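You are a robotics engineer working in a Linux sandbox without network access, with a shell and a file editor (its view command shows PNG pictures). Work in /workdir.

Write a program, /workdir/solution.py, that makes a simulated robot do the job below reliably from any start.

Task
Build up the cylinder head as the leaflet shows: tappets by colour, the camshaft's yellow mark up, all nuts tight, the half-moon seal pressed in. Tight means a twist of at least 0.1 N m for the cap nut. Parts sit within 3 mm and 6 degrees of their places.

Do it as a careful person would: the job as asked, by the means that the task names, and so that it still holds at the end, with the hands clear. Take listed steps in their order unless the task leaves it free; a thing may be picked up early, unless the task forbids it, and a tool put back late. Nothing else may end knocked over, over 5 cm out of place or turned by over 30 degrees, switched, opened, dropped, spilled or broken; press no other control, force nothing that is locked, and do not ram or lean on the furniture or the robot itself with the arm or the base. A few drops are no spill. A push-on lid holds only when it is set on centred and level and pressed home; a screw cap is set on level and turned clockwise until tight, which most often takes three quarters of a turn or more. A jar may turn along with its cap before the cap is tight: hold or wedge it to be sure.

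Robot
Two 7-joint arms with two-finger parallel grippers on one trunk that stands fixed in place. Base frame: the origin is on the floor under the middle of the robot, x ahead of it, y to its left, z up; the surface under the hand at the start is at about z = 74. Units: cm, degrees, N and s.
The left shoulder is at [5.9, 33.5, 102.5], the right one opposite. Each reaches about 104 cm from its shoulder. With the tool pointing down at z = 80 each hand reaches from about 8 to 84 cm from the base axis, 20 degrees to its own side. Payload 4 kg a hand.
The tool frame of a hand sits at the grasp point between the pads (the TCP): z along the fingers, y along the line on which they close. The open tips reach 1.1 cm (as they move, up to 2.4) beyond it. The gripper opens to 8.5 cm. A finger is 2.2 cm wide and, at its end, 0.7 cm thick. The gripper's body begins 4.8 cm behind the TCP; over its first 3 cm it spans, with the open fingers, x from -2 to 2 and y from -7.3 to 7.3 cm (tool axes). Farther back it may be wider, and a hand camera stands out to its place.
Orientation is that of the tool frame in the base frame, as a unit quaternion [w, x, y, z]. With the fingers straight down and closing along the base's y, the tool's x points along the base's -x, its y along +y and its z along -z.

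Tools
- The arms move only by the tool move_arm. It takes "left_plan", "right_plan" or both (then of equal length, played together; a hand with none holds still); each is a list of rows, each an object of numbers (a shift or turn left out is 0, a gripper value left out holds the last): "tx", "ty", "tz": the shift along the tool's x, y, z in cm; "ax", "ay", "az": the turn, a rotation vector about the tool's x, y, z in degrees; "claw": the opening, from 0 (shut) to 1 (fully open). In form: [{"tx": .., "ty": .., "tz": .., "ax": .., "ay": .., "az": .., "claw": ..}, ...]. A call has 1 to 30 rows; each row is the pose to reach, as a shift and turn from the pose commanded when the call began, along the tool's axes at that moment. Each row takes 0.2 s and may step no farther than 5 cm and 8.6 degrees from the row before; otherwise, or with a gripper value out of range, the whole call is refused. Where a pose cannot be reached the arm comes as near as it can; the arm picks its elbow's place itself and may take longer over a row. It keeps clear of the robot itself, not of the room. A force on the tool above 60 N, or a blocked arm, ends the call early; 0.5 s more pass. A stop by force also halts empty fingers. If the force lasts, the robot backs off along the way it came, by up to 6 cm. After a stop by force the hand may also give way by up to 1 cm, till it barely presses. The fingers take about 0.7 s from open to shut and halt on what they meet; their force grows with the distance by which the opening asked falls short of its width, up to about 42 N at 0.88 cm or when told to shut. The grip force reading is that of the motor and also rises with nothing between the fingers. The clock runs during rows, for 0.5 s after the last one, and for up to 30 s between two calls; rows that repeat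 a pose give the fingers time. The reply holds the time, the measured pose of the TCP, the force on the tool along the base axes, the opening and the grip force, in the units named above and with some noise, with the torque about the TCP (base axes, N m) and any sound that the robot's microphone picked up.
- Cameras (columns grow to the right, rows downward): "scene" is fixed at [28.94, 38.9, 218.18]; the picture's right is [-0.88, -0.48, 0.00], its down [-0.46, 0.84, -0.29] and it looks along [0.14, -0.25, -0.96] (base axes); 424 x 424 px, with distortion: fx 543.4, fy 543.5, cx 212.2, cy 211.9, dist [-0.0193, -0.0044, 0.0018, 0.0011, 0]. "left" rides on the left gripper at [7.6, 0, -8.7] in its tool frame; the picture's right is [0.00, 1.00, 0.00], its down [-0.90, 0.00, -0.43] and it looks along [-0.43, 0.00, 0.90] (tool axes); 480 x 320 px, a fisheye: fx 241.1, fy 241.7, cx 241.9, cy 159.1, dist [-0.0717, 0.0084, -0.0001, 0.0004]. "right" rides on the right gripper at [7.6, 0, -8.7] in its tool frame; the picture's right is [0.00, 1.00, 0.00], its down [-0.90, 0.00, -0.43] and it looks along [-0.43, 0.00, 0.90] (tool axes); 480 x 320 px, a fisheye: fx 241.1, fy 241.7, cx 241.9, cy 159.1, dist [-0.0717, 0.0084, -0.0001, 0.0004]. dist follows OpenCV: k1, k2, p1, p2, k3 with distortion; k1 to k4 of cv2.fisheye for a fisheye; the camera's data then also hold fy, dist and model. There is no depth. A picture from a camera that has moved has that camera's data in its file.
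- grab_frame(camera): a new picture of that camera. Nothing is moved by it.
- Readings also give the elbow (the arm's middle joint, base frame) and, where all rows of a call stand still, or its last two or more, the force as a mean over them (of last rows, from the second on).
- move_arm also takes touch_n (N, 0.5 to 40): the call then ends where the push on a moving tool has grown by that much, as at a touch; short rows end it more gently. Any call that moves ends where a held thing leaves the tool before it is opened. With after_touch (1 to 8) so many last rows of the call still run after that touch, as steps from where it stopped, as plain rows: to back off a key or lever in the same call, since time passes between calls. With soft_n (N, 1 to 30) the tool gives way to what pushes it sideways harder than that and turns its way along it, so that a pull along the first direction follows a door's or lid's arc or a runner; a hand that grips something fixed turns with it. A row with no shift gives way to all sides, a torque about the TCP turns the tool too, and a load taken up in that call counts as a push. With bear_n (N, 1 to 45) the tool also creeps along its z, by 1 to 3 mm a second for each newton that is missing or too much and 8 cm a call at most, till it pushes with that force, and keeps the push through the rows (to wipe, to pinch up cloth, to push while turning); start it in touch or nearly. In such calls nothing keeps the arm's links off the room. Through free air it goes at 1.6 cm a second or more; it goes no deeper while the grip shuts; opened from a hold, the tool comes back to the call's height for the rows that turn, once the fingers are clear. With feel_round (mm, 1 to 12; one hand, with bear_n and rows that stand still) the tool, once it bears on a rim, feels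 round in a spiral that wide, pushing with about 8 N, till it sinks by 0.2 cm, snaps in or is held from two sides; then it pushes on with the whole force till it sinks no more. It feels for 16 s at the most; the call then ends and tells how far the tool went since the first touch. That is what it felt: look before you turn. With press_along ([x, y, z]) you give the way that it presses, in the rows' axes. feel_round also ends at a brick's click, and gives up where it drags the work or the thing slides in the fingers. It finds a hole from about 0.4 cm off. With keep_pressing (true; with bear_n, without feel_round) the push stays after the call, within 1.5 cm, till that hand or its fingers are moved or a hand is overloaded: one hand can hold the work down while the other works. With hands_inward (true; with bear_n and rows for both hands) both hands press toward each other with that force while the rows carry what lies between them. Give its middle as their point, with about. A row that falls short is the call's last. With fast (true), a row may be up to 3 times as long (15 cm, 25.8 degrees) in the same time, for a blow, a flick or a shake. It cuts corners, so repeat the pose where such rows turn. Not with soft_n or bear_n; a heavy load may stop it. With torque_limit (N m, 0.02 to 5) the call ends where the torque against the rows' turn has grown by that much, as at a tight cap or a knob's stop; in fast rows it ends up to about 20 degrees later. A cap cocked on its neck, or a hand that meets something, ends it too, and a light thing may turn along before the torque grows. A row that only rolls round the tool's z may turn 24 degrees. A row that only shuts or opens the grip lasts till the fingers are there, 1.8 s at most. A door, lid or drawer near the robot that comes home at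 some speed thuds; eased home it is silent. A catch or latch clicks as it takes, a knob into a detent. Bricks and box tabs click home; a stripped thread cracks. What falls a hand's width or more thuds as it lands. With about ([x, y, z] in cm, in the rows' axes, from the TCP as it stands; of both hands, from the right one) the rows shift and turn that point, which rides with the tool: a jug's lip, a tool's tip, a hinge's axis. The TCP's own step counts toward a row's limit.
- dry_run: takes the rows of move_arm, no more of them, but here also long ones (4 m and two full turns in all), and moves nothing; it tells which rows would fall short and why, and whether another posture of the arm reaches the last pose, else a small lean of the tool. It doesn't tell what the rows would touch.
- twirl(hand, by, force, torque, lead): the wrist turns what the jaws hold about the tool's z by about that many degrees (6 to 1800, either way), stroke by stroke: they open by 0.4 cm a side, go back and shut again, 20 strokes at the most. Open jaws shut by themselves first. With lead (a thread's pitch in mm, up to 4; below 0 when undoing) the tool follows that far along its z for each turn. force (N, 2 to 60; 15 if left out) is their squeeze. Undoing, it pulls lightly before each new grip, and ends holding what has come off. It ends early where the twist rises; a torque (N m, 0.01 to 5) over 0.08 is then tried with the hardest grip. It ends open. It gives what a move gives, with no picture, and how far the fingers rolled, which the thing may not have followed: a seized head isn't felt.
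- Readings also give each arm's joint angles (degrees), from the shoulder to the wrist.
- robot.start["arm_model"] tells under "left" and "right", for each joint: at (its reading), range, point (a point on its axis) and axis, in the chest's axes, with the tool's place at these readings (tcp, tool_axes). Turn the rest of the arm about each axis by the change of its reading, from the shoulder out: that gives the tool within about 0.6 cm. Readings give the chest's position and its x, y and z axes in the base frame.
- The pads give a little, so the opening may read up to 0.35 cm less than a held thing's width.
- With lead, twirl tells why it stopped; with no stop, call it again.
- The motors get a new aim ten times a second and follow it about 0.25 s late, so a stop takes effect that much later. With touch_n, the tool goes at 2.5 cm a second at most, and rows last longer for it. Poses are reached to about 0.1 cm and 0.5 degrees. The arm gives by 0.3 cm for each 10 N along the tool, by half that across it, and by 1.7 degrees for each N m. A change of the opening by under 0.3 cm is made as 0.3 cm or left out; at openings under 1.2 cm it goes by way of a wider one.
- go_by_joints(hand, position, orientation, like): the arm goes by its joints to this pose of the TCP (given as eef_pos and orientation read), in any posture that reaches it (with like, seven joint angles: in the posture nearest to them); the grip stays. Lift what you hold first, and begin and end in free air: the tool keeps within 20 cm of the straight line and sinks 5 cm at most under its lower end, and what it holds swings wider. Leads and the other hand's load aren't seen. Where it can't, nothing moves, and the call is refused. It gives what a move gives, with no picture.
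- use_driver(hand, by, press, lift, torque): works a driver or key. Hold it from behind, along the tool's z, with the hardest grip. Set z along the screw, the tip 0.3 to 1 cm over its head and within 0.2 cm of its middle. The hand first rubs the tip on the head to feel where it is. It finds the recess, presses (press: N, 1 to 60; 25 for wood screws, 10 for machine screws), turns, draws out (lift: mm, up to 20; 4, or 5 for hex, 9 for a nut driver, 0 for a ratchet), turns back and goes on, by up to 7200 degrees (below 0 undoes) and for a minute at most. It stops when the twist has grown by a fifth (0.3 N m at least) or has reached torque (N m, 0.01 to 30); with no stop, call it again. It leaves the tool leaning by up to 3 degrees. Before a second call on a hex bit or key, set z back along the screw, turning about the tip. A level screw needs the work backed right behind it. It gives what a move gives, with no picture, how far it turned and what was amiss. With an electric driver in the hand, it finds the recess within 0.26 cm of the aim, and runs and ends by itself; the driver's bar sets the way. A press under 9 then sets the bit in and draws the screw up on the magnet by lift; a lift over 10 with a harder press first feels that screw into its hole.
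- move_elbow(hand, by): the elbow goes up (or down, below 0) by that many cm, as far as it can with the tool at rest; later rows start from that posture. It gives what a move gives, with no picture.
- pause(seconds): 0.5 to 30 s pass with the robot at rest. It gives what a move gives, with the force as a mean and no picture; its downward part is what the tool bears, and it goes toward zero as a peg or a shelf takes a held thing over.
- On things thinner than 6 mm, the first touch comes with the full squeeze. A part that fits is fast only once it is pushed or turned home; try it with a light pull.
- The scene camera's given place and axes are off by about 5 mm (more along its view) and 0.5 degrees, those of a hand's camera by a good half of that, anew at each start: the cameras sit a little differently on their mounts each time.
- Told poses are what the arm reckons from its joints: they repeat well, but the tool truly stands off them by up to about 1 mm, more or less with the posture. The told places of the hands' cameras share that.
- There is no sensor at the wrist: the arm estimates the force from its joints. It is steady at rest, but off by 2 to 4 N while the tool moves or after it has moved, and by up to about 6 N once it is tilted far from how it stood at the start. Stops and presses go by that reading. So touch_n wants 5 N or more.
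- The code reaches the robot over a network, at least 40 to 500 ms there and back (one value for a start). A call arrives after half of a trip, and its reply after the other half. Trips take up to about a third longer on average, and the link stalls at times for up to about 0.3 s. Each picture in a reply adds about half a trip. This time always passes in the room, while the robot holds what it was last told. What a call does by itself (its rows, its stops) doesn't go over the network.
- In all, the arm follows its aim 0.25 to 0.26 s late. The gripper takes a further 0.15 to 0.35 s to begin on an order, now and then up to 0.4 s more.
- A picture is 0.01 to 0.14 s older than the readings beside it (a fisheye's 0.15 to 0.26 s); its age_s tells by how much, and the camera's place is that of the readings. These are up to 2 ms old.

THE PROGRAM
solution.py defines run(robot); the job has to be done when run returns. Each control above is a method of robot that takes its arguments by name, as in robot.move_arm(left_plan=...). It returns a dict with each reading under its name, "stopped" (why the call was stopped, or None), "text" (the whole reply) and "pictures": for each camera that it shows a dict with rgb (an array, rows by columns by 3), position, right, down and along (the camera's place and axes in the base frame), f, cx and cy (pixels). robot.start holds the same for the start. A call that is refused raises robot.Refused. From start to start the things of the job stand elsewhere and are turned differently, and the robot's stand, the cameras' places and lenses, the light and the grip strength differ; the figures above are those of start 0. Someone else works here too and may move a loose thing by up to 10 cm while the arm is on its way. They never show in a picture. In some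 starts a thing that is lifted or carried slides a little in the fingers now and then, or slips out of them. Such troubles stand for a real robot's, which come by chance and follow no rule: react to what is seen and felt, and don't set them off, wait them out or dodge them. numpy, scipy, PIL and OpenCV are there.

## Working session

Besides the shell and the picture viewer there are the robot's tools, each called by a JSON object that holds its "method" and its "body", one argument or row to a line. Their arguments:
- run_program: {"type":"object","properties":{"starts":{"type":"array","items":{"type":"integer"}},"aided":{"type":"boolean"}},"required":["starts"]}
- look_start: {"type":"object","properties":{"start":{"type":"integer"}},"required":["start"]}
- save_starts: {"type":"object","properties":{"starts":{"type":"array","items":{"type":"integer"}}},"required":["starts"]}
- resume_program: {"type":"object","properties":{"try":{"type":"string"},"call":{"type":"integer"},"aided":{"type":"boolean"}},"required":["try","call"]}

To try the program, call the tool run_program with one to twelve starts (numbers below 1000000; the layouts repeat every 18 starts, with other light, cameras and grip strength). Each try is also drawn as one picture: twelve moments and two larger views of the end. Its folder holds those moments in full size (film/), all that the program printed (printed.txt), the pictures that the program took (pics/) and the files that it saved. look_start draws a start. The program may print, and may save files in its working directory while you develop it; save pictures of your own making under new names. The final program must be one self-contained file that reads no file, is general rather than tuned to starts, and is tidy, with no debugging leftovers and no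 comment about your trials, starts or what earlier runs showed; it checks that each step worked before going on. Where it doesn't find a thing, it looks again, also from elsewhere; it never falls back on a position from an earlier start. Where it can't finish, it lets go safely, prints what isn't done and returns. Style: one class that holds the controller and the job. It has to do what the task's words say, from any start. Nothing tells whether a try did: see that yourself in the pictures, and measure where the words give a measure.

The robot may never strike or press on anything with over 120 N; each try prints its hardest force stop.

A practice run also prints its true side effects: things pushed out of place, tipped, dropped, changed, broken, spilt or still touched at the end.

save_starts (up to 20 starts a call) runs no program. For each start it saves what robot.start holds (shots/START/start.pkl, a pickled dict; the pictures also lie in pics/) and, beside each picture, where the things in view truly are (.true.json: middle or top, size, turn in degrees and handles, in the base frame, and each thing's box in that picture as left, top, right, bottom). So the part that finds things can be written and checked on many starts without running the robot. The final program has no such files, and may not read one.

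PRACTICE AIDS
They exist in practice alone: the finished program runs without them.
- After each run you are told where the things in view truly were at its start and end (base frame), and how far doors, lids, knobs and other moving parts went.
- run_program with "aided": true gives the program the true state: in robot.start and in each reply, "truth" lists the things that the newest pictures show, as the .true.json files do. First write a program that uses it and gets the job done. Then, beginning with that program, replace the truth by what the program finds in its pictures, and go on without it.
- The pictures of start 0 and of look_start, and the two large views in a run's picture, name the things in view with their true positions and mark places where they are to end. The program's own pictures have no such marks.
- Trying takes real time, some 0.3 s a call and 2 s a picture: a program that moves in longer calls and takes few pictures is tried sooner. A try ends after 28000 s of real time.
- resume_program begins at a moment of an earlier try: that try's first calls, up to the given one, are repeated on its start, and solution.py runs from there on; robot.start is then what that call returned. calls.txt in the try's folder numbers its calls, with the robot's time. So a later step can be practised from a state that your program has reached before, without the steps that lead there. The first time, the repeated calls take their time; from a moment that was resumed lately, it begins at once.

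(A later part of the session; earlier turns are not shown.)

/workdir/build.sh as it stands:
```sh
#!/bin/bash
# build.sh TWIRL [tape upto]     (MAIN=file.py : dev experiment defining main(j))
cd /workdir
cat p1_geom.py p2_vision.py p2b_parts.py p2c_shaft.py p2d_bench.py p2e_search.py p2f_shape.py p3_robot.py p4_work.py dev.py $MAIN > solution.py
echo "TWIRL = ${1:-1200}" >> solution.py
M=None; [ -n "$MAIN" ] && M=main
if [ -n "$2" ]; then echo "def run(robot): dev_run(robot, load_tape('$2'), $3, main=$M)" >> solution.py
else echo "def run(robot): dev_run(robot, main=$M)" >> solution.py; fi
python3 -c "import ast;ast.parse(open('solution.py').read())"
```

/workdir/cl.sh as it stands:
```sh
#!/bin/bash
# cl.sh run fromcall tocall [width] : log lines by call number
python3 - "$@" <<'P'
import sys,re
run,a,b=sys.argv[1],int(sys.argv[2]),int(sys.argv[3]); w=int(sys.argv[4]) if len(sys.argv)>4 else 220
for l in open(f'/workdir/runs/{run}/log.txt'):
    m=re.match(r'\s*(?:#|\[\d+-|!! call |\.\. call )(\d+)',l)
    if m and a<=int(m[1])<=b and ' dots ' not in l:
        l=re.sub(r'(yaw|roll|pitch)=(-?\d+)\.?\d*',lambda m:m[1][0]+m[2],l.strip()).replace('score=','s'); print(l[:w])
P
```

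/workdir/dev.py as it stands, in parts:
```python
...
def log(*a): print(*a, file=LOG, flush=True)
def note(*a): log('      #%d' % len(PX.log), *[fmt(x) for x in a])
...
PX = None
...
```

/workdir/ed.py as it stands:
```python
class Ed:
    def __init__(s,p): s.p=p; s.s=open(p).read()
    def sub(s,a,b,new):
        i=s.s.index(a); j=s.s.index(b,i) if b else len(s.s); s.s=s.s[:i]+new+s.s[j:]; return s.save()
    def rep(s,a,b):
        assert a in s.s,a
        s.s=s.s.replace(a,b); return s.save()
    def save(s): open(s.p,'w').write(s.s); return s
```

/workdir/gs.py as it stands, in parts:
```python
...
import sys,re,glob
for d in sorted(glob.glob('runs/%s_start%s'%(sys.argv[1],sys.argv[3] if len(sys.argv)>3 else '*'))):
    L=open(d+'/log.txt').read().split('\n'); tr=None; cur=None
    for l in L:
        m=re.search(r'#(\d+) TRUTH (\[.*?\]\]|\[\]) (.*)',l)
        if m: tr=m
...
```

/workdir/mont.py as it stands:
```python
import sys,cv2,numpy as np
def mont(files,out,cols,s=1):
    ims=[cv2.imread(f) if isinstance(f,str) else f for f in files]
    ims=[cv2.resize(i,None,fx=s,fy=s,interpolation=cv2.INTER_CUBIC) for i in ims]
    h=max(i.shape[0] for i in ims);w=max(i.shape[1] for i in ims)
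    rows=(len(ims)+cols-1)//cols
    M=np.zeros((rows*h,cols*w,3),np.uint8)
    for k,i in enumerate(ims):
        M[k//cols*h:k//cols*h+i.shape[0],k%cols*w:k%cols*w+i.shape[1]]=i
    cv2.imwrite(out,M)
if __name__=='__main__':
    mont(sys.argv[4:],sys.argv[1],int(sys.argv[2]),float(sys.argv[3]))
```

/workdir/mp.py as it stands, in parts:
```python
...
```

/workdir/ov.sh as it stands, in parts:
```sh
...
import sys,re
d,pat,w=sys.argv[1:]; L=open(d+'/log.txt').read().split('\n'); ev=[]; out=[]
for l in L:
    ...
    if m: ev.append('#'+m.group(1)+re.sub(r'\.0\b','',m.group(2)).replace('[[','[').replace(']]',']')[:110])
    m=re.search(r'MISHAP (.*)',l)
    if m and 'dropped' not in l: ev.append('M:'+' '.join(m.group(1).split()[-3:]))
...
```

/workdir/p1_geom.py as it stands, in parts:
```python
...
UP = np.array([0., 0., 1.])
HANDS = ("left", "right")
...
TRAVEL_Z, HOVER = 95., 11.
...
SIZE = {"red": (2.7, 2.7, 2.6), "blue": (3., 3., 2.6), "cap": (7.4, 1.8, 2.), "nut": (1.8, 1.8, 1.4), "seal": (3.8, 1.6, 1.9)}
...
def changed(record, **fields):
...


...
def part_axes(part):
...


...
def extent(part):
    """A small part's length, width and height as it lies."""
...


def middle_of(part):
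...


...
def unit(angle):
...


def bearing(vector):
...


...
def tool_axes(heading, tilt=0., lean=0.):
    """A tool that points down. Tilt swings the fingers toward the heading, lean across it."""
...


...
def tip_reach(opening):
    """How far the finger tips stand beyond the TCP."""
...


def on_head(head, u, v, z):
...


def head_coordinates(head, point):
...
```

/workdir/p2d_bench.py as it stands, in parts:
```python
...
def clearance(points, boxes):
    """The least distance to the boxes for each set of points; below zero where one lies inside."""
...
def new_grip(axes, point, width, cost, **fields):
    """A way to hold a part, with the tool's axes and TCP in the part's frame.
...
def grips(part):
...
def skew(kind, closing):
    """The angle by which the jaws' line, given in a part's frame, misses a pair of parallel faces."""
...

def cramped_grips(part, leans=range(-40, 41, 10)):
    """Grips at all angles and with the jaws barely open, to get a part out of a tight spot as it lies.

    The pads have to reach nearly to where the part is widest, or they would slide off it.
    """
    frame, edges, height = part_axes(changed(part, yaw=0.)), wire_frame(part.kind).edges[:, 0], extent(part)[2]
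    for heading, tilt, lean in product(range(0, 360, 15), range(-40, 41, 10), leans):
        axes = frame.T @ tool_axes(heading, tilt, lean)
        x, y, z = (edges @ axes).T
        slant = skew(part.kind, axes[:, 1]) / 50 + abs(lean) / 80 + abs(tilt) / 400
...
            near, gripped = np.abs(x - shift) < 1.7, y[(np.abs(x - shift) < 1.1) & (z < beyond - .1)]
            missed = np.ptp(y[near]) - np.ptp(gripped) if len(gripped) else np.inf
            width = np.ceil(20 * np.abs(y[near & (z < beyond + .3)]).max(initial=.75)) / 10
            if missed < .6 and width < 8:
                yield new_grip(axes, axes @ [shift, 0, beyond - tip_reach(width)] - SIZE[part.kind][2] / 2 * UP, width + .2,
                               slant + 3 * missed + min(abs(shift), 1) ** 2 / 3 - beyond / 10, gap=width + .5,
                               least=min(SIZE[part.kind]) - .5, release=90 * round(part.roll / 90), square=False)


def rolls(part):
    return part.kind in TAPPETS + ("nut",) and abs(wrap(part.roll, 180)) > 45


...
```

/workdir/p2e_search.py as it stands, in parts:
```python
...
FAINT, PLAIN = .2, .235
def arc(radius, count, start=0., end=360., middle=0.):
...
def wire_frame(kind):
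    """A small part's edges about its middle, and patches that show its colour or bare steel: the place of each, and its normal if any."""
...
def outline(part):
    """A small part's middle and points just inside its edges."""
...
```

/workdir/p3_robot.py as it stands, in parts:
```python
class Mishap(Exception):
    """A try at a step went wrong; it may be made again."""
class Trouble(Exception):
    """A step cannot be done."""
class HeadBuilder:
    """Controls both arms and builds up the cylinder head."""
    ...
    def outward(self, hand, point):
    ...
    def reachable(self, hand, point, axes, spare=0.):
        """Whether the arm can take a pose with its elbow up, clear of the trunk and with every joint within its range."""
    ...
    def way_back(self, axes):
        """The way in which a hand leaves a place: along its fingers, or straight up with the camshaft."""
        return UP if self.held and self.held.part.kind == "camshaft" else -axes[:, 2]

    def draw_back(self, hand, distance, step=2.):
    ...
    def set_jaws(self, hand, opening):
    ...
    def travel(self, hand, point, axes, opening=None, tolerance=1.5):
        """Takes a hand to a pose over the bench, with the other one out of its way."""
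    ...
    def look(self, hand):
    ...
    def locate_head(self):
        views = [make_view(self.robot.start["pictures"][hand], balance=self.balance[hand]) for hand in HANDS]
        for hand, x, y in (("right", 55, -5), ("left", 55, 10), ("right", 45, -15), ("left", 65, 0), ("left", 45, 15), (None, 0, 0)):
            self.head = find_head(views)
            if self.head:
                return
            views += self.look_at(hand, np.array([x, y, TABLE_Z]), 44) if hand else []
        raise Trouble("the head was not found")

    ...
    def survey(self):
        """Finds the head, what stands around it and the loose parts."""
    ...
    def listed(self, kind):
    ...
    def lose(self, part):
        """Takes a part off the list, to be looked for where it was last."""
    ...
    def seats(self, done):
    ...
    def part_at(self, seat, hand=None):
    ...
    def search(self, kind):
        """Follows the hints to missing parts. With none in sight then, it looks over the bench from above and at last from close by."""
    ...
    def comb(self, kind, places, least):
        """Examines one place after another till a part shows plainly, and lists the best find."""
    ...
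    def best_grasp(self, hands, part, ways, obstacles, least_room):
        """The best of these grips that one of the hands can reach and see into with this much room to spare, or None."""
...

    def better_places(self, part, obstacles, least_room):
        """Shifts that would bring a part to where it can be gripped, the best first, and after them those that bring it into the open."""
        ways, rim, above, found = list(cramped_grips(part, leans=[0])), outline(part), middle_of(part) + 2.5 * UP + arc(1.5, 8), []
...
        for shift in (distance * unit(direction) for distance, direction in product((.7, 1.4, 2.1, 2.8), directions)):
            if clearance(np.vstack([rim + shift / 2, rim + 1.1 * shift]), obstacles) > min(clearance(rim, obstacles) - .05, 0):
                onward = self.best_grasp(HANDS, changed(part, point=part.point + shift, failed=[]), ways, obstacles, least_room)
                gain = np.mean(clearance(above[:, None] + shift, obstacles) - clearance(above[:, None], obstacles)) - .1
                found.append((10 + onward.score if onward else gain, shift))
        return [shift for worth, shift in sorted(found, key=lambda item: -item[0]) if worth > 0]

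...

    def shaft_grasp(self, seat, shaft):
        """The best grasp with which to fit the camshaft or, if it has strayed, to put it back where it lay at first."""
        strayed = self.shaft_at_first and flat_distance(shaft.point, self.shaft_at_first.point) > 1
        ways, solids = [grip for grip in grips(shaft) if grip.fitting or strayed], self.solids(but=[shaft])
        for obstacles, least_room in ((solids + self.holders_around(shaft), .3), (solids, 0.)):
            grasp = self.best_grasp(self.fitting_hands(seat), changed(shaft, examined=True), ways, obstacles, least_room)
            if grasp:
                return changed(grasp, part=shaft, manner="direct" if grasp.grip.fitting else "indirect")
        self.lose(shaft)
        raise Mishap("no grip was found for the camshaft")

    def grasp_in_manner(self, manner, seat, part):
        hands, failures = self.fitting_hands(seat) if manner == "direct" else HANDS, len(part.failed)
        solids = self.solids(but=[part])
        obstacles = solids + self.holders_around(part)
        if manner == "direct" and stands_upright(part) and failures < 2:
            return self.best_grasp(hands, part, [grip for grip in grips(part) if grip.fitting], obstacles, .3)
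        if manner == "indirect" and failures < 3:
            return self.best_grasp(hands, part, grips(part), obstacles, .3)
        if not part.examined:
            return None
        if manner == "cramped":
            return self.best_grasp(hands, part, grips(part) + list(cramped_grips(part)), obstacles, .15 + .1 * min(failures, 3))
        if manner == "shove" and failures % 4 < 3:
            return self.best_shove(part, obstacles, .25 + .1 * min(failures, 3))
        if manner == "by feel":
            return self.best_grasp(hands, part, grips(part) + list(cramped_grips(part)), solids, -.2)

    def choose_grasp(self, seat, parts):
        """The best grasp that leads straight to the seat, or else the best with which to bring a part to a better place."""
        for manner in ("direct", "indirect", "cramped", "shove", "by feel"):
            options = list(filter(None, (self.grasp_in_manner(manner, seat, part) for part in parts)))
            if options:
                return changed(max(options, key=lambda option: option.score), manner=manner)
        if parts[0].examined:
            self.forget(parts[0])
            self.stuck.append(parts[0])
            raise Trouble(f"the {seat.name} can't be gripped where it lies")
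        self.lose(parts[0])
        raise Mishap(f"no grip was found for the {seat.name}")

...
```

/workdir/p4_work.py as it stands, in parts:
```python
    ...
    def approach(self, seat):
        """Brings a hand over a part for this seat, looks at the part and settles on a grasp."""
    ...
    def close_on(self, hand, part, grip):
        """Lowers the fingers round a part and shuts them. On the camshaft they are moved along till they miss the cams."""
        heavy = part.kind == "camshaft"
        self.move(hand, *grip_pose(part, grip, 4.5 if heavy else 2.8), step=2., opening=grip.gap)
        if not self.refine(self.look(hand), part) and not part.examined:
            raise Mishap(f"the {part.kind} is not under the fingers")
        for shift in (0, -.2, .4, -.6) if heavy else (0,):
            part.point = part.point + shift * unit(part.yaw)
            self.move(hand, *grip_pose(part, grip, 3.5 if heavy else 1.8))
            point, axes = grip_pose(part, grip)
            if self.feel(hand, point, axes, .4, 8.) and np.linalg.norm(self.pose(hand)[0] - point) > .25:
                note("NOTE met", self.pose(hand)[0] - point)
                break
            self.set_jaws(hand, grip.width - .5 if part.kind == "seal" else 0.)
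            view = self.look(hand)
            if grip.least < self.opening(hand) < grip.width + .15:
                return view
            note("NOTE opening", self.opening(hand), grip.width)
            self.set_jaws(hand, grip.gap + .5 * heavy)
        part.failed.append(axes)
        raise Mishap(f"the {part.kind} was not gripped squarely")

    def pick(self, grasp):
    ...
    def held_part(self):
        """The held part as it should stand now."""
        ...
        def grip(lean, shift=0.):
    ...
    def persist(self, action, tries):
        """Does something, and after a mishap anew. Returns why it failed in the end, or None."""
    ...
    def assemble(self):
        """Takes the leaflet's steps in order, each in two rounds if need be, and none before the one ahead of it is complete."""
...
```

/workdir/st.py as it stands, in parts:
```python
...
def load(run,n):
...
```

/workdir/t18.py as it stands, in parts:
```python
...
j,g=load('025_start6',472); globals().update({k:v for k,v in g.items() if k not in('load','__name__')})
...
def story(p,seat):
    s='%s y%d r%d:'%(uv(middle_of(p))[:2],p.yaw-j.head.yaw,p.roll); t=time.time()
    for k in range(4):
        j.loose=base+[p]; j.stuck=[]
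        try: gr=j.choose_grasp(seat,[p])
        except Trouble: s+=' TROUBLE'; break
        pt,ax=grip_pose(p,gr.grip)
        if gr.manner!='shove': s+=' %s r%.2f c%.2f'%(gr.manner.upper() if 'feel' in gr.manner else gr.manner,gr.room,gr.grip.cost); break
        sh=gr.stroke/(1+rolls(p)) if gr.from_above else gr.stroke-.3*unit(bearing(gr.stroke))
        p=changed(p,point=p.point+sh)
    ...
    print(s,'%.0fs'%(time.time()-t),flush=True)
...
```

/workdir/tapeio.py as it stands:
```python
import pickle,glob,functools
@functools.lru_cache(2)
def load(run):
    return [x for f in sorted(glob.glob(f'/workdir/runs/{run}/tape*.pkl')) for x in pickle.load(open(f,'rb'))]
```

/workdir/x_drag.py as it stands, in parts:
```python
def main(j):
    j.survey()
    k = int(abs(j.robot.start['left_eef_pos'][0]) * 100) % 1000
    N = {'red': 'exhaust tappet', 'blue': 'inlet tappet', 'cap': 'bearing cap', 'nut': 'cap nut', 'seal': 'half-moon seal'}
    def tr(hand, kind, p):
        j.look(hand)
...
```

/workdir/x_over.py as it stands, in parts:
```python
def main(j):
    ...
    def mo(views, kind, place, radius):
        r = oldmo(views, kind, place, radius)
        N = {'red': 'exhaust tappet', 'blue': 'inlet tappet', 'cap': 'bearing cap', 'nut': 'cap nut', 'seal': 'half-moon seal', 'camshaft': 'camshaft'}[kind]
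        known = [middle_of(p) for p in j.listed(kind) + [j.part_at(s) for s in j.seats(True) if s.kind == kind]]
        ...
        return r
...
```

```bash
cd /workdir; python3 - <<'P'
from ed import Ed
e=Ed('p3_robot.py')
e.sub('    def better_places','    def shaft_grasp','''    def other_places(self, part, obstacles):
        """The shifts open to a part: first those to where it can be gripped best, then those that bring it most into the open."""
        ways = [grip for grip in cramped_grips(part, (-10, 0, 10)) if grip.cost < 1]
        rim, above, found = outline(part), middle_of(part) + 2.5 * UP + arc(1.5, 8), []
        directions = [self.head.yaw + angle for angle in range(0, 360, 45)] + ([part.yaw, part.yaw + 180] if rolls(part) else [])
        for shift in (distance * unit(direction) for distance, direction in product((.7, 1.4, 2.1, 2.8), directions)):
            if clearance(np.vstack([rim + shift / 2, rim + 1.1 * shift]), obstacles) > min(clearance(rim, obstacles) - .05, 0):
                onward = self.best_grasp(HANDS, changed(part, point=part.point + shift, failed=[]), ways, obstacles, .2)
                found.append((100 + onward.score if onward else clearance(above[:, None] + shift, obstacles).mean(), shift))
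        return [shift for _, shift in sorted(found, key=lambda item: -item[0])]

    def best_shove(self, part, obstacles):
        """A way to push, roll or drag a part with the finger tips to a better place, or None. After failures, other places come first."""
        shifts = self.other_places(part, obstacles)
        for shift in np.roll(shifts, -3 * (len(part.failed) // 2), axis=0):
            for ways, stroke in ((pushing_grips, shift + .3 * unit(bearing(shift))), (dragging_grips, shift * (1 + rolls(part)))):
                swept = [changed(b, point=b.point - share * stroke) for b in obstacles for share in np.linspace(0, 1, 4)]
                shove = self.best_grasp(HANDS, part, list(ways(part, shift)), swept, .15)
                if shove:
                    return changed(shove, stroke=stroke, from_above=ways is dragging_grips)

''')
e.sub('        if manner == "cramped":','    def choose_grasp','''        if manner == "shove":
            return self.best_shove(part, obstacles) if failures % 4 < 3 else None
        ways = grips(part) + list(cramped_grips(part))
        if manner == "cramped":
            return self.best_grasp(hands, part, [grip for grip in ways if grip.cost < 1.6], obstacles, .15 + .1 * min(failures, 3))
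        return self.best_grasp(hands, part, ways, solids, .05 - .25 * (failures % 2)) or self.best_grasp(hands, part, ways, solids, -.35)

''')
P
./build.sh 60; export OMP_NUM_THREADS=1; (timeout 560 python3 t18.py 1 40 > /tmp/a1.txt &);  timeout 540 python3 t18.py 2 40 > /tmp/a2.txt; sleep 20; cat /tmp/a1.txt /tmp/a2.txt | grep -E "FEEL|TROUBLE|>.*>|c1\."; wc -l /tmp/a?.txt
```

```text
[-5.5  4.6] y147 r90: direct r0.09 c1.05 2s
[13.4 -3.5] y99 r90: direct r0.07 c1.34 1s
[-13.4   3.3] y22 r90: direct r0.07 c1.20 1s
[11.4  3.7] y8 r90: direct r0.11 c1.49 2s
[ 9.6 -4.6] y59 r0: push(gap3.5 sl20 r0.31 c0.28)->[12.4 -4.6] cramped r0.22 c1.38 4s
[-3.   2.5] y151 r0: cramped r0.19 c1.47 1s
[ 2.8 -4.1] y180 r180: direct r0.07 c1.55 1s
[-12.3  -2.4] y47 r90: direct r0.11 c1.03 2s
[0.7 4.7] y144 r0: push(gap3.5 sl10 r0.26 c0.25)->[3.5 4.7] cramped r0.17 c1.26 4s
[11.4 -4.6] y179 r90: direct r0.13 c1.95 2s
[13.5  4.1] y199 r90: direct r0.05 c1.34 1s
[ 8.5 -4.7] y221 r0: push(gap3.5 sl26 r0.26 c0.08)->[ 5.7 -4.7] drag(gap0.0 sl0 r0.19 c0.08)->[ 4.7 -3.7] cramped r0.39 c0.69 7s
[3.3 4.7] y124 r90: direct r0.05 c1.32 1s
[-2.  -4.7] y346 r90: direct r0.05 c1.74 1s
  40 /tmp/a1.txt
  40 /tmp/a2.txt
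  80 total
```

```bash
cd /workdir; python3 - <<'P'
from ed import Ed
e=Ed('p3_robot.py')
e.rep('''        if not part.examined:
            return None
        if manner == "shove"''','''        if manner in ("direct", "indirect") or not part.examined:
            return None
        if manner == "shove"''')
P
./build.sh 60; export OMP_NUM_THREADS=1; (timeout 560 python3 t18.py 1 40 > /tmp/a1.txt &);  timeout 540 python3 t18.py 2 40 > /tmp/a2.txt; sleep 20; cat /tmp/a1.txt /tmp/a2.txt | grep -E "FEEL|TROUBLE|>.*>|c1\."; wc -l /tmp/a?.txt
```

```text
[-5.5  4.6] y147 r90: cramped r0.25 c1.37 1s
[-10.6  -2.3] y94 r90: BY FEEL r-0.25 c0.89 15s
[-13.4   3.3] y22 r90: drag(gap0.0 sl0 r0.44 c0.00)->[-13.1   3.9] push(gap3.7 sl20 r0.17 c0.34)->[-12.6   4.4] cramped r0.15 c0.39 12s
[ 9.6 -4.6] y59 r0: push(gap3.5 sl20 r0.31 c0.28)->[12.4 -4.6] cramped r0.22 c1.38 4s
[-3.6  4.1] y64 r90: cramped r0.39 c1.42 1s
[-3.   2.5] y151 r0: cramped r0.19 c1.47 1s
[-11.4  -3. ] y261 r90: cramped r0.22 c1.18 1s
[ 4.5 -4.7] y227 r90: cramped r0.19 c1.12 1s
[-6.3 -2.7] y207 r90: drag(gap0.0 sl0 r0.15 c0.16)->[-6.6 -3.3] drag(gap0.0 sl0 r0.17 c0.08)->[-6.9 -4. ] push(gap3.6 sl20 r0.28 c0.25)->[-4.1 -4. ] cramped r0.29 c0.22 26s
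[13.7  4.4] y273 r90: drag(gap0.0 sl0 r0.40 c0.08)->[13.   4.5] push(gap3.5 sl9 r0.17 c0.06)->[12.3  4.5] cramped r0.18 c1.07 11s
[-12.3  -2.4] y47 r90: drag(gap0.0 sl0 r0.15 c0.41)->[-12.8  -2.9] drag(gap0.0 sl0 r0.40 c0.08)->[-13.3  -3.4] push(gap3.7 sl38 r0.23 c0.52)->[-13.3  -4.1] push(gap3.2 sl31 r0.39 c0.37)->[-12.8  -4.6] 21s
[0.7 4.7] y144 r0: push(gap3.5 sl10 r0.26 c0.25)->[3.5 4.7] cramped r0.17 c1.26 4s
[-14.   -4.7] y102 r90: drag(gap0.0 sl0 r0.30 c0.16)->[-13.3  -4.7] drag(gap0.0 sl0 r0.30 c0.08)->[-12.6  -4.7] cramped r0.17 c0.92 9s
[-14.    4.7] y94 r90: drag(gap0.0 sl0 r0.25 c0.16)->[-13.3   4.6] drag(gap0.0 sl0 r0.35 c0.08)->[-12.6   4.6] push(gap3.5 sl24 r0.30 c0.11)->[-13.3   4.6] drag(gap0.0 sl0 r0.35 c0.08)->[-12.6   4.6] 18s
[10.1 -4.5] y226 r90: push(gap3.7 sl20 r0.21 c0.03)->[12.9 -4.5] push(gap3.7 sl0 r0.30 c0.03)->[12.2 -4.5] push(gap3.7 sl0 r0.38 c0.09)->[12.9 -4.5] push(gap3.7 sl0 r0.30 c0.03)->[12.2 -4.5] 13s
[-3.7  2.1] y80 r90: push(gap0.0 sl9 r0.21 c0.59)->[-3.   2.2] push(gap3.5 sl0 r0.18 c0.09)->[-3.7  2.2] push(gap0.0 sl9 r0.27 c0.59)->[-3.   2.3] push(gap3.5 sl0 r0.25 c0.09)->[-3.7  2.3] 41s
[-6.9  2.6] y35 r90: BY FEEL r-0.12 c0.29 12s
[-2.   3.1] y227 r90: drag(gap0.0 sl0 r0.24 c0.33)->[-2.5  2.7] drag(gap0.0 sl0 r0.22 c0.33)->[-2.   3.1] drag(gap0.0 sl0 r0.27 c0.33)->[-2.5  2.7] drag(gap0.0 sl0 r0.20 c0.33)->[-2.   3.2] 32s
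[13.6  3. ] y67 r90: push(gap0.0 sl9 r0.28 c0.18)->[14.2  3.3] drag(gap0.0 sl0 r0.28 c0.08)->[13.6  3. ] push(gap0.0 sl9 r0.28 c0.18)->[14.2  3.3] drag(gap0.0 sl0 r0.28 c0.08)->[13.6  3. ] 35s
[0.5 4.7] y157 r90: cramped r0.16 c1.13 1s
[13.5  4.1] y199 r90: push(gap0.0 sl38 r0.58 c0.21)->[14.2  4.1] drag(gap0.0 sl0 r0.30 c0.08)->[13.9  3.4] drag(gap0.0 sl0 r0.30 c0.08)->[14.2  4.1] drag(gap0.0 sl0 r0.30 c0.08)->[13.9  3.4] 25s
[-13.3   4.7] y282 r90: drag(gap0.0 sl0 r0.40 c0.08)->[-12.6   4.5] push(gap0.0 sl20 r0.32 c0.21)->[-13.3   4.7] drag(gap0.0 sl0 r0.40 c0.08)->[-12.6   4.5] push(gap0.0 sl20 r0.32 c0.21)->[-13.3   4.7] 17s
[-14.1  -1.6] y297 r90: BY FEEL r-0.31 c0.06 12s
[ 8.5 -4.7] y221 r0: push(gap3.5 sl26 r0.26 c0.08)->[ 5.7 -4.7] drag(gap0.0 sl0 r0.19 c0.08)->[ 4.7 -3.7] cramped r0.39 c0.69 8s
[-12.   -3.8] y138 r90: cramped r0.16 c1.24 1s
[13.7  2.5] y152 r90: drag(gap0.0 sl0 r0.42 c0.08)->[13.4  3.2] drag(gap0.0 sl0 r0.52 c0.00)->[13.1  3.8] drag(gap0.0 sl0 r0.41 c0.08)->[12.7  4.4] push(gap3.6 sl9 r0.21 c0.06)->[13.4  4.4] 23s
[11.4  3.3] y127 r90: drag(gap0.0 sl0 r0.30 c0.08)->[11.9  2.9] push(gap3.7 sl0 r0.21 c-0.03)->[12.6  2.9] drag(gap0.0 sl0 r0.48 c0.08)->[12.1  3.4] push(gap3.7 sl0 r0.20 c0.56)->[12.1  4.1] 27s
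[3.3 4.7] y124 r90: push(gap3.7 sl0 r0.40 c0.09)->[4.  4.7] push(gap3.7 sl9 r0.21 c0.00)->[4.7 4.7] cramped r0.16 c1.20 13s
  40 /tmp/a1.txt
  40 /tmp/a2.txt
  80 total
```

```bash
cd /workdir; python3 - <<'P'
from ed import Ed
e=Ed('p3_robot.py')
e.sub('        if manner in ("direct", "indirect") or not part.examined:','    def choose_grasp','''        if not part.examined:
            return None
        if manner == "shove" and failures % 4 < 3:
            return self.best_shove(part, obstacles)
        if manner == "cramped":
            return self.best_grasp(hands, part, grips(part) + cramped_grips(part, 1.6), obstacles, .15 + .1 * min(failures, 3))
        if manner == "by feel" and failures % 2 == 0:
            return self.best_grasp(hands, part, grips(part) + cramped_grips(part, 1.3), solids, 0.)
        if manner == "anyhow":
            return self.best_grasp(hands, part, grips(part) + cramped_grips(part, 3.), solids, -.3)

''')
e.rep('"cramped", "shove", "by feel"','"cramped", "by feel", "shove", "anyhow"')
e.rep('''        ways = [grip for grip in cramped_grips(part, (-10, 0, 10)) if grip.cost < 1]
        rim, above, found = outline(part),''','''        ways, rim, above, found = cramped_grips(part, .8), outline(part),''')
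e.rep('product((.7, 1.4, 2.1, 2.8), directions)','product(np.arange(.5, 3.4, .4), directions)')
e.rep('failed=[]), ways, obstacles, .2)','failed=[]), ways, obstacles, .05)')
e=Ed('p2d_bench.py')
e.sub('def cramped_grips','def rolls','''def cramped_grips(part, most_cost):
    """Grips at all angles and with the jaws barely open, to get a part out of a tight spot as it lies.

    The pads have to reach nearly to where the part is widest, or they would slide off it.
    """
    frame, edges, height, ways = part_axes(changed(part, yaw=0.)), wire_frame(part.kind).edges[:, 0], extent(part)[2], []
    for heading, tilt, lean in product(range(0, 360, 15), range(-40, 41, 10), range(-40, 41, 10)):
        axes = frame.T @ tool_axes(heading, tilt, lean)
        x, y, z = (edges @ axes).T
        slant = skew(part.kind, axes[:, 1]) / 50 + abs(lean) / 80 + abs(tilt) / 400
        for shift, beyond in product((0, .4, -.4, .75, -.75, 1.05, -1.05) + ((2, -2) if np.ptp(x) > 5 else ()), (.4, -.1, .6 - height / 2)):
            near, gripped = np.abs(x - shift) < 1.7, y[(np.abs(x - shift) < 1.1) & (z < beyond - .1)]
            missed = np.ptp(y[near]) - np.ptp(gripped) if len(gripped) else np.inf
            width = np.ceil(20 * np.abs(y[near & (z < beyond + .3)]).max(initial=.75)) / 10
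            cost = slant + 3 * missed + min(abs(shift), 1) ** 2 / 3 - beyond / 10
            if missed < .6 and width < 8 and cost < most_cost:
                point = axes @ [shift, 0, beyond - tip_reach(width)] - SIZE[part.kind][2] / 2 * UP
                ways.append(new_grip(axes, point, width + .2, cost, gap=width + .5, least=min(SIZE[part.kind]) - .5,
                                     release=90 * round(part.roll / 90), square=False))
    return ways


''')
P
./build.sh 60; export OMP_NUM_THREADS=1; sed -i "s/if 'feel' in gr.manner/if gr.manner in ('by feel','anyhow')/" t18.py; (timeout 560 python3 t18.py 1 40 > /tmp/a1.txt &);  timeout 540 python3 t18.py 2 40 > /tmp/a2.txt; sleep 20; cat /tmp/a1.txt /tmp/a2.txt | grep -E "ANY|FEEL|TROUBLE|>.*>" | sed -E 's/\(gap[^)]*\)//g'; wc -l /tmp/a?.txt
```

```text
[-10.6  -2.3] y94 r90: ANYHOW r-0.25 c0.89 25s
[13.4 -3.5] y99 r90: BY FEEL r0.01 c0.29 2s
[-13.4   3.3] y22 r90: BY FEEL r0.01 c1.06 2s
[11.4  3.7] y8 r90: BY FEEL r0.05 c1.02 2s
[ 9.6 -4.6] y59 r0: push->[ 8.3 -4.6] BY FEEL r0.03 c0.73 6s
[-6.3 -2.7] y207 r90: drag->[-6.5 -3.2] drag->[-6.1 -2.8] drag->[-5.8 -2.5] push->[-4.9 -2.5] 81s
[-12.3  -2.4] y47 r90: BY FEEL r0.02 c0.66 2s
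[-3.2  3.9] y249 r180: BY FEEL r0.02 c0.11 3s
[-14.   -4.7] y102 r90: drag->[-13.5  -4.7] drag->[-12.6  -4.7] cramped r0.17 c0.92 23s
[-14.    4.7] y94 r90: drag->[-13.5   4.7] drag->[-12.2   4.6] cramped r0.28 c0.34 21s
[10.1 -4.5] y226 r90: push->[12.6 -4.5] BY FEEL r0.01 c0.77 7s
[-3.7  2.1] y80 r90: BY FEEL r0.10 c0.92 2s
[-1.4  4.7] y286 r180: push->[-0.1  4.7] BY FEEL r0.06 c0.01 14s
[-6.9  2.6] y35 r90: ANYHOW r-0.12 c0.29 19s
[-2.   3.1] y227 r90: drag->[-2.6  2.5] drag->[-2.2  2.8] drag->[-2.6  2.5] drag->[-2.3  2.9] 60s
[13.6  3. ] y67 r90: drag->[13.9  3.4] push->[13.9  3.9] drag->[13.4  3.9] drag->[12.2  3.4] 41s
[-4.5  4.7] y279 r90: BY FEEL r0.09 c0.57 2s
[-11.4  -2.3] y318 r0: BY FEEL r0.04 c1.26 2s
[11.4 -4.6] y179 r90: BY FEEL r0.02 c0.24 2s
[5.6 3.5] y77 r90: BY FEEL r0.10 c0.61 2s
[ 2.7 -3.1] y70 r90: BY FEEL r0.01 c0.61 2s
[13.5  4.1] y199 r90: push->[13.5  4.6] drag->[13.3  4.1] cramped r0.17 c1.34 25s
[-14.1  -1.6] y297 r90: drag->[-13.7  -1.9] push->[-13.7  -4.4] drag->[-12.9  -4.8] BY FEEL r0.04 c0.98 37s
[ 8.5 -4.7] y221 r0: BY FEEL r0.05 c0.80 2s
[13.7  2.5] y152 r90: drag->[13.3  3.3] BY FEEL r0.05 c1.07 14s
[-13.3   2.6] y175 r90: BY FEEL r0.01 c0.95 2s
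[11.4  3.3] y127 r90: BY FEEL r0.00 c0.90 2s
[3.3 4.7] y124 r90: BY FEEL r0.04 c1.10 2s
[-2.  -4.7] y346 r90: BY FEEL r0.01 c1.23 2s
  40 /tmp/a1.txt
  40 /tmp/a2.txt
  80 total
```

```bash
cd /workdir; cat > x_nut.py <<'P'

def main(j):
    rng = np.random.default_rng(SEED + int(abs(j.robot.start['left_eef_pos'][0]) * 100))
    oldmo = j.make_out
    def mo(views, kind, place, radius):
        r = oldmo(views, kind, place, radius)
        N = {'red': 'exhaust tappet', 'blue': 'inlet tappet', 'cap': 'bearing cap', 'nut': 'cap nut', 'seal': 'half-moon seal', 'camshaft': 'camshaft'}[kind]
        known = [middle_of(p) for p in j.listed(kind) + j.stuck + [j.part_at(s) for s in j.seats(True) if s.kind == kind]]
        tr = {tuple(t['centre']): t for e in PX.log[-14:] if isinstance(e, tuple) for t in e[2].get('truth', []) if t['name'] == N and all(np.linalg.norm(k - t['centre']) > .8 for k in known)}
        uv = lambda p: np.r_[head_coordinates(j.head, p), p[2]].round(1)
        note('TRUTH', [(uv(t['centre']), t['yaw'], t['tilt']) for t in tr.values()], r and (uv(middle_of(r)), round(r.yaw - j.head.yaw), round(r.roll), round(r.pitch), r.score))
        return r
    j.make_out = mo
    if STATE:
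        vars(j).update({k: v for k, v in pickle.load(open('/workdir/states/%s.pkl' % STATE, 'rb')).items() if k != 'reading'})
    else:
        j.survey(); later = j.steps[3:]; j.steps[3:] = []; j.assemble(); j.steps += later
    spare = j.listed('nut'); j.loose = [p for p in j.loose if p.kind != 'nut']; j.stuck += spare; j.hints = []
    seat = j.steps[3][2]
    def attempt():
        if not j.listed('nut'):
            j.comb('nut', [j.hints[0].point], FAINT)
        if not j.listed('nut'): raise Trouble('not found')
        g = j.approach(seat)
        if g.manner == 'shove':
            j.shove(g); raise Mishap('shoved')
        j.pick(g); j.draw_back(g.hand, HOVER, 1.5); j.look(g.hand)
        note('NOTE got it')
        hand = j.held.hand
        for _ in range(50):
            s = j.steps[3][rng.integers(6)]; axes = tool_axes(j.outward(hand, j.head.origin))
            p = on_head(j.head, s.u + rng.choice([-1, 1]) * rng.uniform(.5, 2), s.v * rng.uniform(.7, 1.6), rng.uniform(89.5, 92)) - axes @ j.held.offset
            if j.reachable(hand, p, axes, 1): break
        j.travel(hand, p, axes); part = j.held_part(); j.held = None; j.set_jaws(hand, 3.5); j.lose(changed(part, failed=[]))
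    trouble = True
    while spare or not trouble:
        if trouble:
            p = spare.pop(); j.stuck = [q for q in j.stuck if q is not p]; j.loose.append(p)
        trouble = j.persist(attempt, 10)
        if trouble:
            note('NOTE gave up', trouble); j.persist(j.recover, 2)
            if j.hints and trouble != 'not found': j.stuck.append(j.hints[0])
STATE = '025_start6_472'; SEED = 1
BUDGET = 1500
P
cat > ns.py <<'P'
# ns.py NNN : story of nut recoveries (x_nut)
import sys,re,glob
for d in sorted(glob.glob('runs/%s_start%s'%(sys.argv[1],sys.argv[2] if len(sys.argv)>2 else '*'))):
    s=''
    for l in open(d+'/log.txt'):
        m=re.search(r'#(\d+) TRUTH (\[.*?\]\]|\[\]) (.*)',l)
        if m:
            f=re.findall(r'-?[\d.]+',m[3]); s+=(' |' if s else '#'+m[1]+' ')+('%s,%s%s y%s r%s'%(f[0],f[1],'' if 82.3<float(f[2])<82.8 else ',z'+f[2],f[3],f[4]) if f else 'None '+m[2])
        m=re.search(r'approach.*grip\(-?\d+,w[\d.]+,c([-\d.]+)\).*room=([-\d.]+).*manner=([a-z ]+)',l)
        if m and s: s+=' '+({'by feel':'feel','cramped':'cr'}.get(m[3],m[3]) if m[3]!='shove' else 'drag' if 'from_above=True' in l else 'push')+('(%s/%s)'%(m[2],m[1])).replace('0.','.')
        if s and 'NOTE met' in l: s+=' met%s'%re.findall(r'-?[\d.]+',l)[-1]
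        if s and 'NOTE opening' in l: s+=' op'+l.split()[3]
        if s and 'NOTE shove True' in l and 'push' in s[-20:]: s+=' blocked%s'%re.findall(r'-?[\d.]+',l)[-1]
        m=re.search(r'MISHAP (.*)',l)
        if s and m and not re.search('shoved|squarely',l): s+=' M:'+m[1][-22:]
        if re.search('NOTE got it|NOTE gave up|^real',l):
            if s: print(d.split('start')[1],s,'OK' if 'got it' in l else 'GAVE UP' if 'gave' in l else '...')
            s=''
P
MAIN=x_nut.py ./build.sh 60
```

```text
(no output)
```

{"method": "resume_program", "body": {
  "try": "025_start6",
  "call": 471,
  "aided": true
}}

```text
start 6: the program crashed; ended at 714 s after 0 calls; force stops 0; side effects: none; picture: runs/026_start6/film.png
truly, at the start (base frame, cm): inlet tappet middle [52.8, 24.3, 76.1], turned -85.0 degrees; exhaust tappet middle [35.6, 24.1, 75.3], turned -86.0 degrees; inlet tappet middle [47.0, 18.2, 76.1], turned -85.0 degrees; exhaust tappet middle [52.3, 29.8, 76.1], turned -85.0 degrees; inlet tappet middle [40.8, 13.2, 75.3], turned -110.0 degrees; exhaust tappet middle [46.5, 23.7, 76.1], turned -85.0 degrees; camshaft middle [36.5, -7.6, 77.4], turned -85.0 degrees; bearing cap middle [69.1, -38.9, 75.0], turned 89.0 degrees; bearing cap middle [66.0, -31.6, 75.0], turned -174.0 degrees; bearing cap middle [63.9, -21.7, 75.0], turned -4.0 degrees; cap nut middle [56.1, -26.6, 74.7], turned -90.0 degrees; cap nut middle [52.1, -29.7, 74.7], turned 131.0 degrees; cap nut middle [56.3, -31.2, 74.7], turned -63.0 degrees; cap nut middle [43.9, -33.3, 74.7], turned -50.0 degrees; cap nut middle [47.3, -41.0, 74.7], turned 78.0 degrees; cap nut middle [49.8, -34.5, 74.7], turned 171.0 degrees
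truly, at the end (base frame, cm): inlet tappet middle [51.6, 3.0, 81.4], turned -159.0 degrees; exhaust tappet middle [52.8, -10.9, 81.4], turned -158.0 degrees; inlet tappet middle [52.4, -5.8, 81.4], turned -151.0 degrees; exhaust tappet middle [52.1, -2.2, 81.4], turned -126.0 degrees; inlet tappet middle [53.2, -14.6, 81.4], turned -168.0 degrees; exhaust tappet middle [53.6, -19.7, 81.4], turned 46.0 degrees; camshaft middle [52.4, -6.2, 84.2], turned -85.0 degrees; bearing cap middle [53.4, -17.1, 85.2], turned -85.0 degrees; bearing cap middle [52.7, -8.4, 85.2], turned -85.0 degrees; bearing cap middle [51.9, 0.4, 85.2], turned -84.0 degrees; cap nut middle [56.1, -26.6, 74.7], turned -90.0 degrees; cap nut middle [52.1, -29.7, 74.7], turned 131.0 degrees; cap nut middle [56.3, -31.2, 74.7], turned -63.0 degrees; cap nut middle [43.9, -33.3, 74.7], turned -50.0 degrees; cap nut middle [47.3, -41.0, 74.7], turned 78.0 degrees; cap nut middle [49.8, -34.5, 74.7], turned 171.0 degrees
Traceback (most recent call last):
  File "solution.py", line 2270, in run
    def run(robot): dev_run(robot, main=main)
                    ~~~~~~~^^^^^^^^^^^^^^^^^^
  File "solution.py", line 2220, in dev_run
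    j = HeadBuilder(PX)
  File "solution.py", line 1152, in __init__
    self.balance = {hand: colour_balance(robot.start["pictures"][hand]) for hand in HANDS}
                                         ~~~~~~~~~~~~~~~~~~~~~~~^^^^^^
KeyError: 'left'
```

```bash
cd /workdir; python3 - <<'P'
from ed import Ed
Ed('dev.py').rep("    j = HeadBuilder(PX)\n","    if globals().get('STATE'): j = object.__new__(HeadBuilder); j.robot = PX; j.reading = PX.start\n    else: j = HeadBuilder(PX)\n")
P
MAIN=x_nut.py ./build.sh 60
```

```text
(no output)
```

{"method": "resume_program", "body": {
  "try": "025_start6",
  "call": 471,
  "aided": true
}}

```text
start 6: the program ran to its end; ended at 1753 s after 569 calls; force stops 0; side effects: none; picture: runs/027_start6/film.png
truly, at the start (base frame, cm): inlet tappet middle [52.8, 24.3, 76.1], turned -85.0 degrees; exhaust tappet middle [35.6, 24.1, 75.3], turned -86.0 degrees; inlet tappet middle [47.0, 18.2, 76.1], turned -85.0 degrees; exhaust tappet middle [52.3, 29.8, 76.1], turned -85.0 degrees; inlet tappet middle [40.8, 13.2, 75.3], turned -110.0 degrees; exhaust tappet middle [46.5, 23.7, 76.1], turned -85.0 degrees; camshaft middle [36.5, -7.6, 77.4], turned -85.0 degrees; bearing cap middle [69.1, -38.9, 75.0], turned 89.0 degrees; bearing cap middle [66.0, -31.6, 75.0], turned -174.0 degrees; bearing cap middle [63.9, -21.7, 75.0], turned -4.0 degrees; cap nut middle [56.1, -26.6, 74.7], turned -90.0 degrees; cap nut middle [52.1, -29.7, 74.7], turned 131.0 degrees; cap nut middle [56.3, -31.2, 74.7], turned -63.0 degrees; cap nut middle [43.9, -33.3, 74.7], turned -50.0 degrees; cap nut middle [47.3, -41.0, 74.7], turned 78.0 degrees; cap nut middle [49.8, -34.5, 74.7], turned 171.0 degrees
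truly, at the end (base frame, cm): exhaust tappet middle [52.8, -10.9, 81.4], turned -158.0 degrees; exhaust tappet middle [52.1, -2.2, 81.4], turned -126.0 degrees; exhaust tappet middle [53.6, -19.7, 81.4], turned 46.0 degrees; camshaft middle [52.4, -6.2, 84.2], turned -85.0 degrees; bearing cap middle [53.4, -17.1, 85.2], turned -85.0 degrees; bearing cap middle [52.7, -8.4, 85.2], turned -85.0 degrees; bearing cap middle [51.9, 0.4, 85.2], turned -85.0 degrees; cap nut middle [56.1, -26.6, 74.7], turned -90.0 degrees; cap nut middle [54.4, 5.5, 82.5], turned 79.0 degrees; cap nut middle [56.3, -31.2, 74.7], turned -63.0 degrees; cap nut middle [43.9, -33.3, 74.7], turned -50.0 degrees; cap nut middle [47.3, -41.0, 74.7], turned 78.0 degrees; cap nut middle [49.8, -34.5, 74.7], turned 171.0 degrees; half-moon seal middle [43.2, -45.1, 74.9], turned 177.0 degrees; cylinder head leaflet middle [82.2, -0.5, 87.3], turned -91.0 degrees
          ^^^^^^^^^^^^^^^^^^^^^^^^^^^^
TimeoutError: budget
```

```bash
cd /workdir; python3 ns.py 027; grep "NOTE shove" runs/027_start6/log.txt
```

```text
6 #36 -4.6,3.4 y174 r90 cr(.17/.03) op0.2 |-3.8,3.4 y173 r90 cr(.41/.06) op0.2 |-2.9,3.3 y173 r90 feel(.03/.55) op0.0 |-1.8,3.3 y146 r90 drag(.24/.33) |-2.0,3.6 y147 r90 drag(.2/.16) |-2.1,4.1 y150 r90 push(.28/.35) |-3.4,3.6 y143 r90 anyhow(-.27/.01) met1.86 |-3.4,3.5 y143 r90 feel(.15/.09) OK
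6 #275 12.4,2.8 y-142 r90 feel(.06/.11) OK
6 #310 -5.7,-10.6,z74.9 y-95 r90 |-5.7,-10.6,z74.9 y-95 r90 cr(.33/.15) OK
6 #366 4.5,3.0 y174 r-180 feel(.03/.09) met0.33 |4.5,3.0 y-10 r180 push(.2/.49) |3.6,2.8 y62 r180 feel(.02/.09) OK
6 #454 6.8,-4.3 y96 r90 push(.28/.14) |5.3,-4.0 y111 r90 cr(.25/1.19) OK
6 #515 -4.8,2.0 y174 r0 drag(.21/.33) |-4.8,3.3 y-15 r0 feel(.3/.63) OK
      #134 NOTE shove True [0.03,-0.03,-0.07]
      #135 NOTE shoved [0.79,-0.42,-0.14] [0.88,-0.48,0.0]
      #163 NOTE shove True [0.03,0.04,-0.2]
      #164 NOTE shoved [0.85,-0.69,0.04] [0.77,-0.64,0.0]
      #190 NOTE shove False [0.1,0.02,0.1]
      #192 NOTE shoved [0.02,-2.11,-0.16] [0.22,-2.39,0.0]
      #399 NOTE shove False [0.01,-0.05,0.02]
      #401 NOTE shoved [0.09,-0.84,-0.06] [0.11,-1.2,0.0]
      #460 NOTE shove False [-0.02,-0.08,-0.01]
      #462 NOTE shoved [0.47,-1.95,0.03] [0.47,-2.35,0.0]
      #519 NOTE shove True [0.04,0.03,-0.04]
      #520 NOTE shoved [1.34,0.17,0.01] [1.29,0.12,0.0]
```

```bash
cd /workdir; grep TRUTH runs/027_start6/log.txt | cut -c1-120; ./cl.sh 027_start6 36 48 | grep -v made; timeout 100 python3 tp.py 027_start6 36 48 | cut -c1-200; python3 mp.py 4 2 mid 027s6:40 45 69 74 98 103 
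```

```text
      #36 TRUTH [[[-4.7,3.4,82.6],-89.0,101]] [[-4.6,3.4,82.7],174,90,0,0.45]
      #66 TRUTH [[[-3.8,3.5,82.6],-92.0,101]] [[-3.8,3.4,82.7],173,90,0,0.48]
      #99 TRUTH [[[-2.9,3.3,82.6],-94.0,101]] [[-2.9,3.3,82.7],173,90,0,0.46]
      #130 TRUTH [[[-1.9,3.3,82.6],-119.0,101]] [[-1.8,3.3,82.7],146,90,0,0.44]
      #157 TRUTH [[[-2.0,3.6,82.6],162.0,93]] [[-2.0,3.6,82.7],147,90,0,0.46]
      #184 TRUTH [[[-2.2,4.1,82.6],161.0,99]] [[-2.1,4.1,82.7],150,90,0,0.39]
      #212 TRUTH [[[-3.4,3.6,82.6],151.0,96]] [[-3.4,3.6,82.7],143,90,0,0.4]
      #239 TRUTH [[[-3.4,3.6,82.6],151.0,96]] [[-3.4,3.5,82.7],143,90,0,0.37]
      #275 TRUTH [[[12.4,2.7,82.6],51.0,93]] [[12.4,2.8,82.7],-142,90,0,0.4]
      #310 TRUTH [[[-5.7,-10.6,74.8],98.0,93]] [[-5.7,-10.6,74.9],-95,90,0,0.43]
      #331 TRUTH [[[-5.7,-10.6,74.8],98.0,93]] [[-5.7,-10.6,74.9],-95,90,0,0.41]
      #366 TRUTH [[[4.5,3.0,82.5],149.0,180]] [[4.5,3.0,82.5],174,-180,0,0.4]
      #393 TRUTH [[[4.5,3.0,82.5],149.0,180]] [[4.5,3.0,82.5],-10,180,0,0.39]
      #422 TRUTH [[[3.6,2.8,82.5],150.0,180]] [[3.6,2.8,82.5],62,180,0,0.38]
      #454 TRUTH [[[6.7,-4.2,82.6],12.0,101]] [[6.8,-4.3,82.7],96,90,0,0.42]
      #483 TRUTH [[[5.3,-3.9,82.6],25.0,101]] [[5.3,-4.0,82.7],111,90,0,0.44]
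      #515 TRUTH [[[-4.8,2.1,82.5],-158.0,0]] [[-4.8,2.0,82.5],174,0,0,0.38]
      #540 TRUTH [[[-4.8,3.4,82.5],-158.0,0]] [[-4.8,3.3,82.5],-15,0,0,0.4]
#36 TRUTH [[[-4.7,3.4,82.6],-89.0,101]] [[-4.6,3.4,82.7],174,90,0,0.45]
[36-36 t772] approach [nut 3] -> {right {nut [56.39,-12.02,82.7] y179 r90 s0.45} grip(180,w1.7,c0.03)>90 room=0.17 cost=-0.03 s0.2 manner=cramped}
#45 NOTE opening 0.2 1.7
[37-45 t782] pick [{right {nut [56.39,-12.02,82.7] y179 r90 s0.45} grip(180,w1.7,c0.03)>90 room=0.17 cost=-0.03 s0.2 manner=cramped}] RAISED Mishap('the nut was not gripped squarely')
#46 MISHAP the nut was not gripped squarely
36 move_ r 10 [-7.22, 0.35, -1.65] {'fast': True} t 772.5 [56.43, -12.73, 96.37] F [1.3, -1.3, 0.3] T [0.32, -0.01, 0.24] op 8.52  
37 move_ r 5 [-0.02, 0.01, 8.12] {} t 774.1 [56.41, -12.72, 88.32] F [1.4, -0.6, -0.2] T [0.06, 0.04, 0.12] op 2.0  
38 pause r 0  {'seconds': 0.6} t 775.3 [56.42, -12.74, 88.35] F [1.4, -0.6, 0.0] T [0.04, 0.05, 0.1] op 2.0  
39 grab
40 move_ r 1 [-0.04, -0.02, 1.1] {} t 776.2 [56.38, -12.69, 87.18] F [1.1, -1.8, -0.8] T [0.29, 0.09, 0.22] op 2.0  
41 move_ r 5 [-0.0, 0.03, 1.73] {'touch_n': 8.0} t 777.9 [56.41, -12.73, 85.72] F [0.9, 0.7, 3.7] T [-0.22, -0.01, 0.03] op 2.0  
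42 move_ r 1 [0.0, 0.0, 0.0] {} t 779.2 [56.36, -12.73, 85.75] F [-0.2, 0.0, 5.5] T [0.14, 0.16, -0.18] op 0.2  
43 pause r 0  {'seconds': 0.6} t 780.5 [56.37, -12.72, 85.75] F [-0.1, 0.1, 5.5] T [0.15, 0.17, -0.2] op 0.2  
44 grab
45 move_ r 1 [0.0, 0.0, 0.0] {} t 782.2 [56.37, -12.74, 85.73] F [0.8, 0.1, -0.8] T [0.16, 0.07, -0.17] op 2.0  
46 move_ r 1 [0.0, 0.0, 0.0] {} t 783.4 [56.36, -12.69, 85.78] F [0.5, 0.8, -0.2] T [0.11, 0.02, -0.21] op 2.48  
47 move_ r 6 [-0.0, -0.0, -11.0] {} t 785.4 [56.26, -12.73, 96.52] F [0.1, -0.4, -1.5] T [0.23, 0.11, 0.12] op 2.48  
48 move_ r 13 [-3.42, -2.13, 2.93] {'fast': True} t 788.7 [52.92, -10.52, 93.52] F [2.4, -1.4, 0.2] T [0.28, 0.35, 0.16] op 8.48  
```

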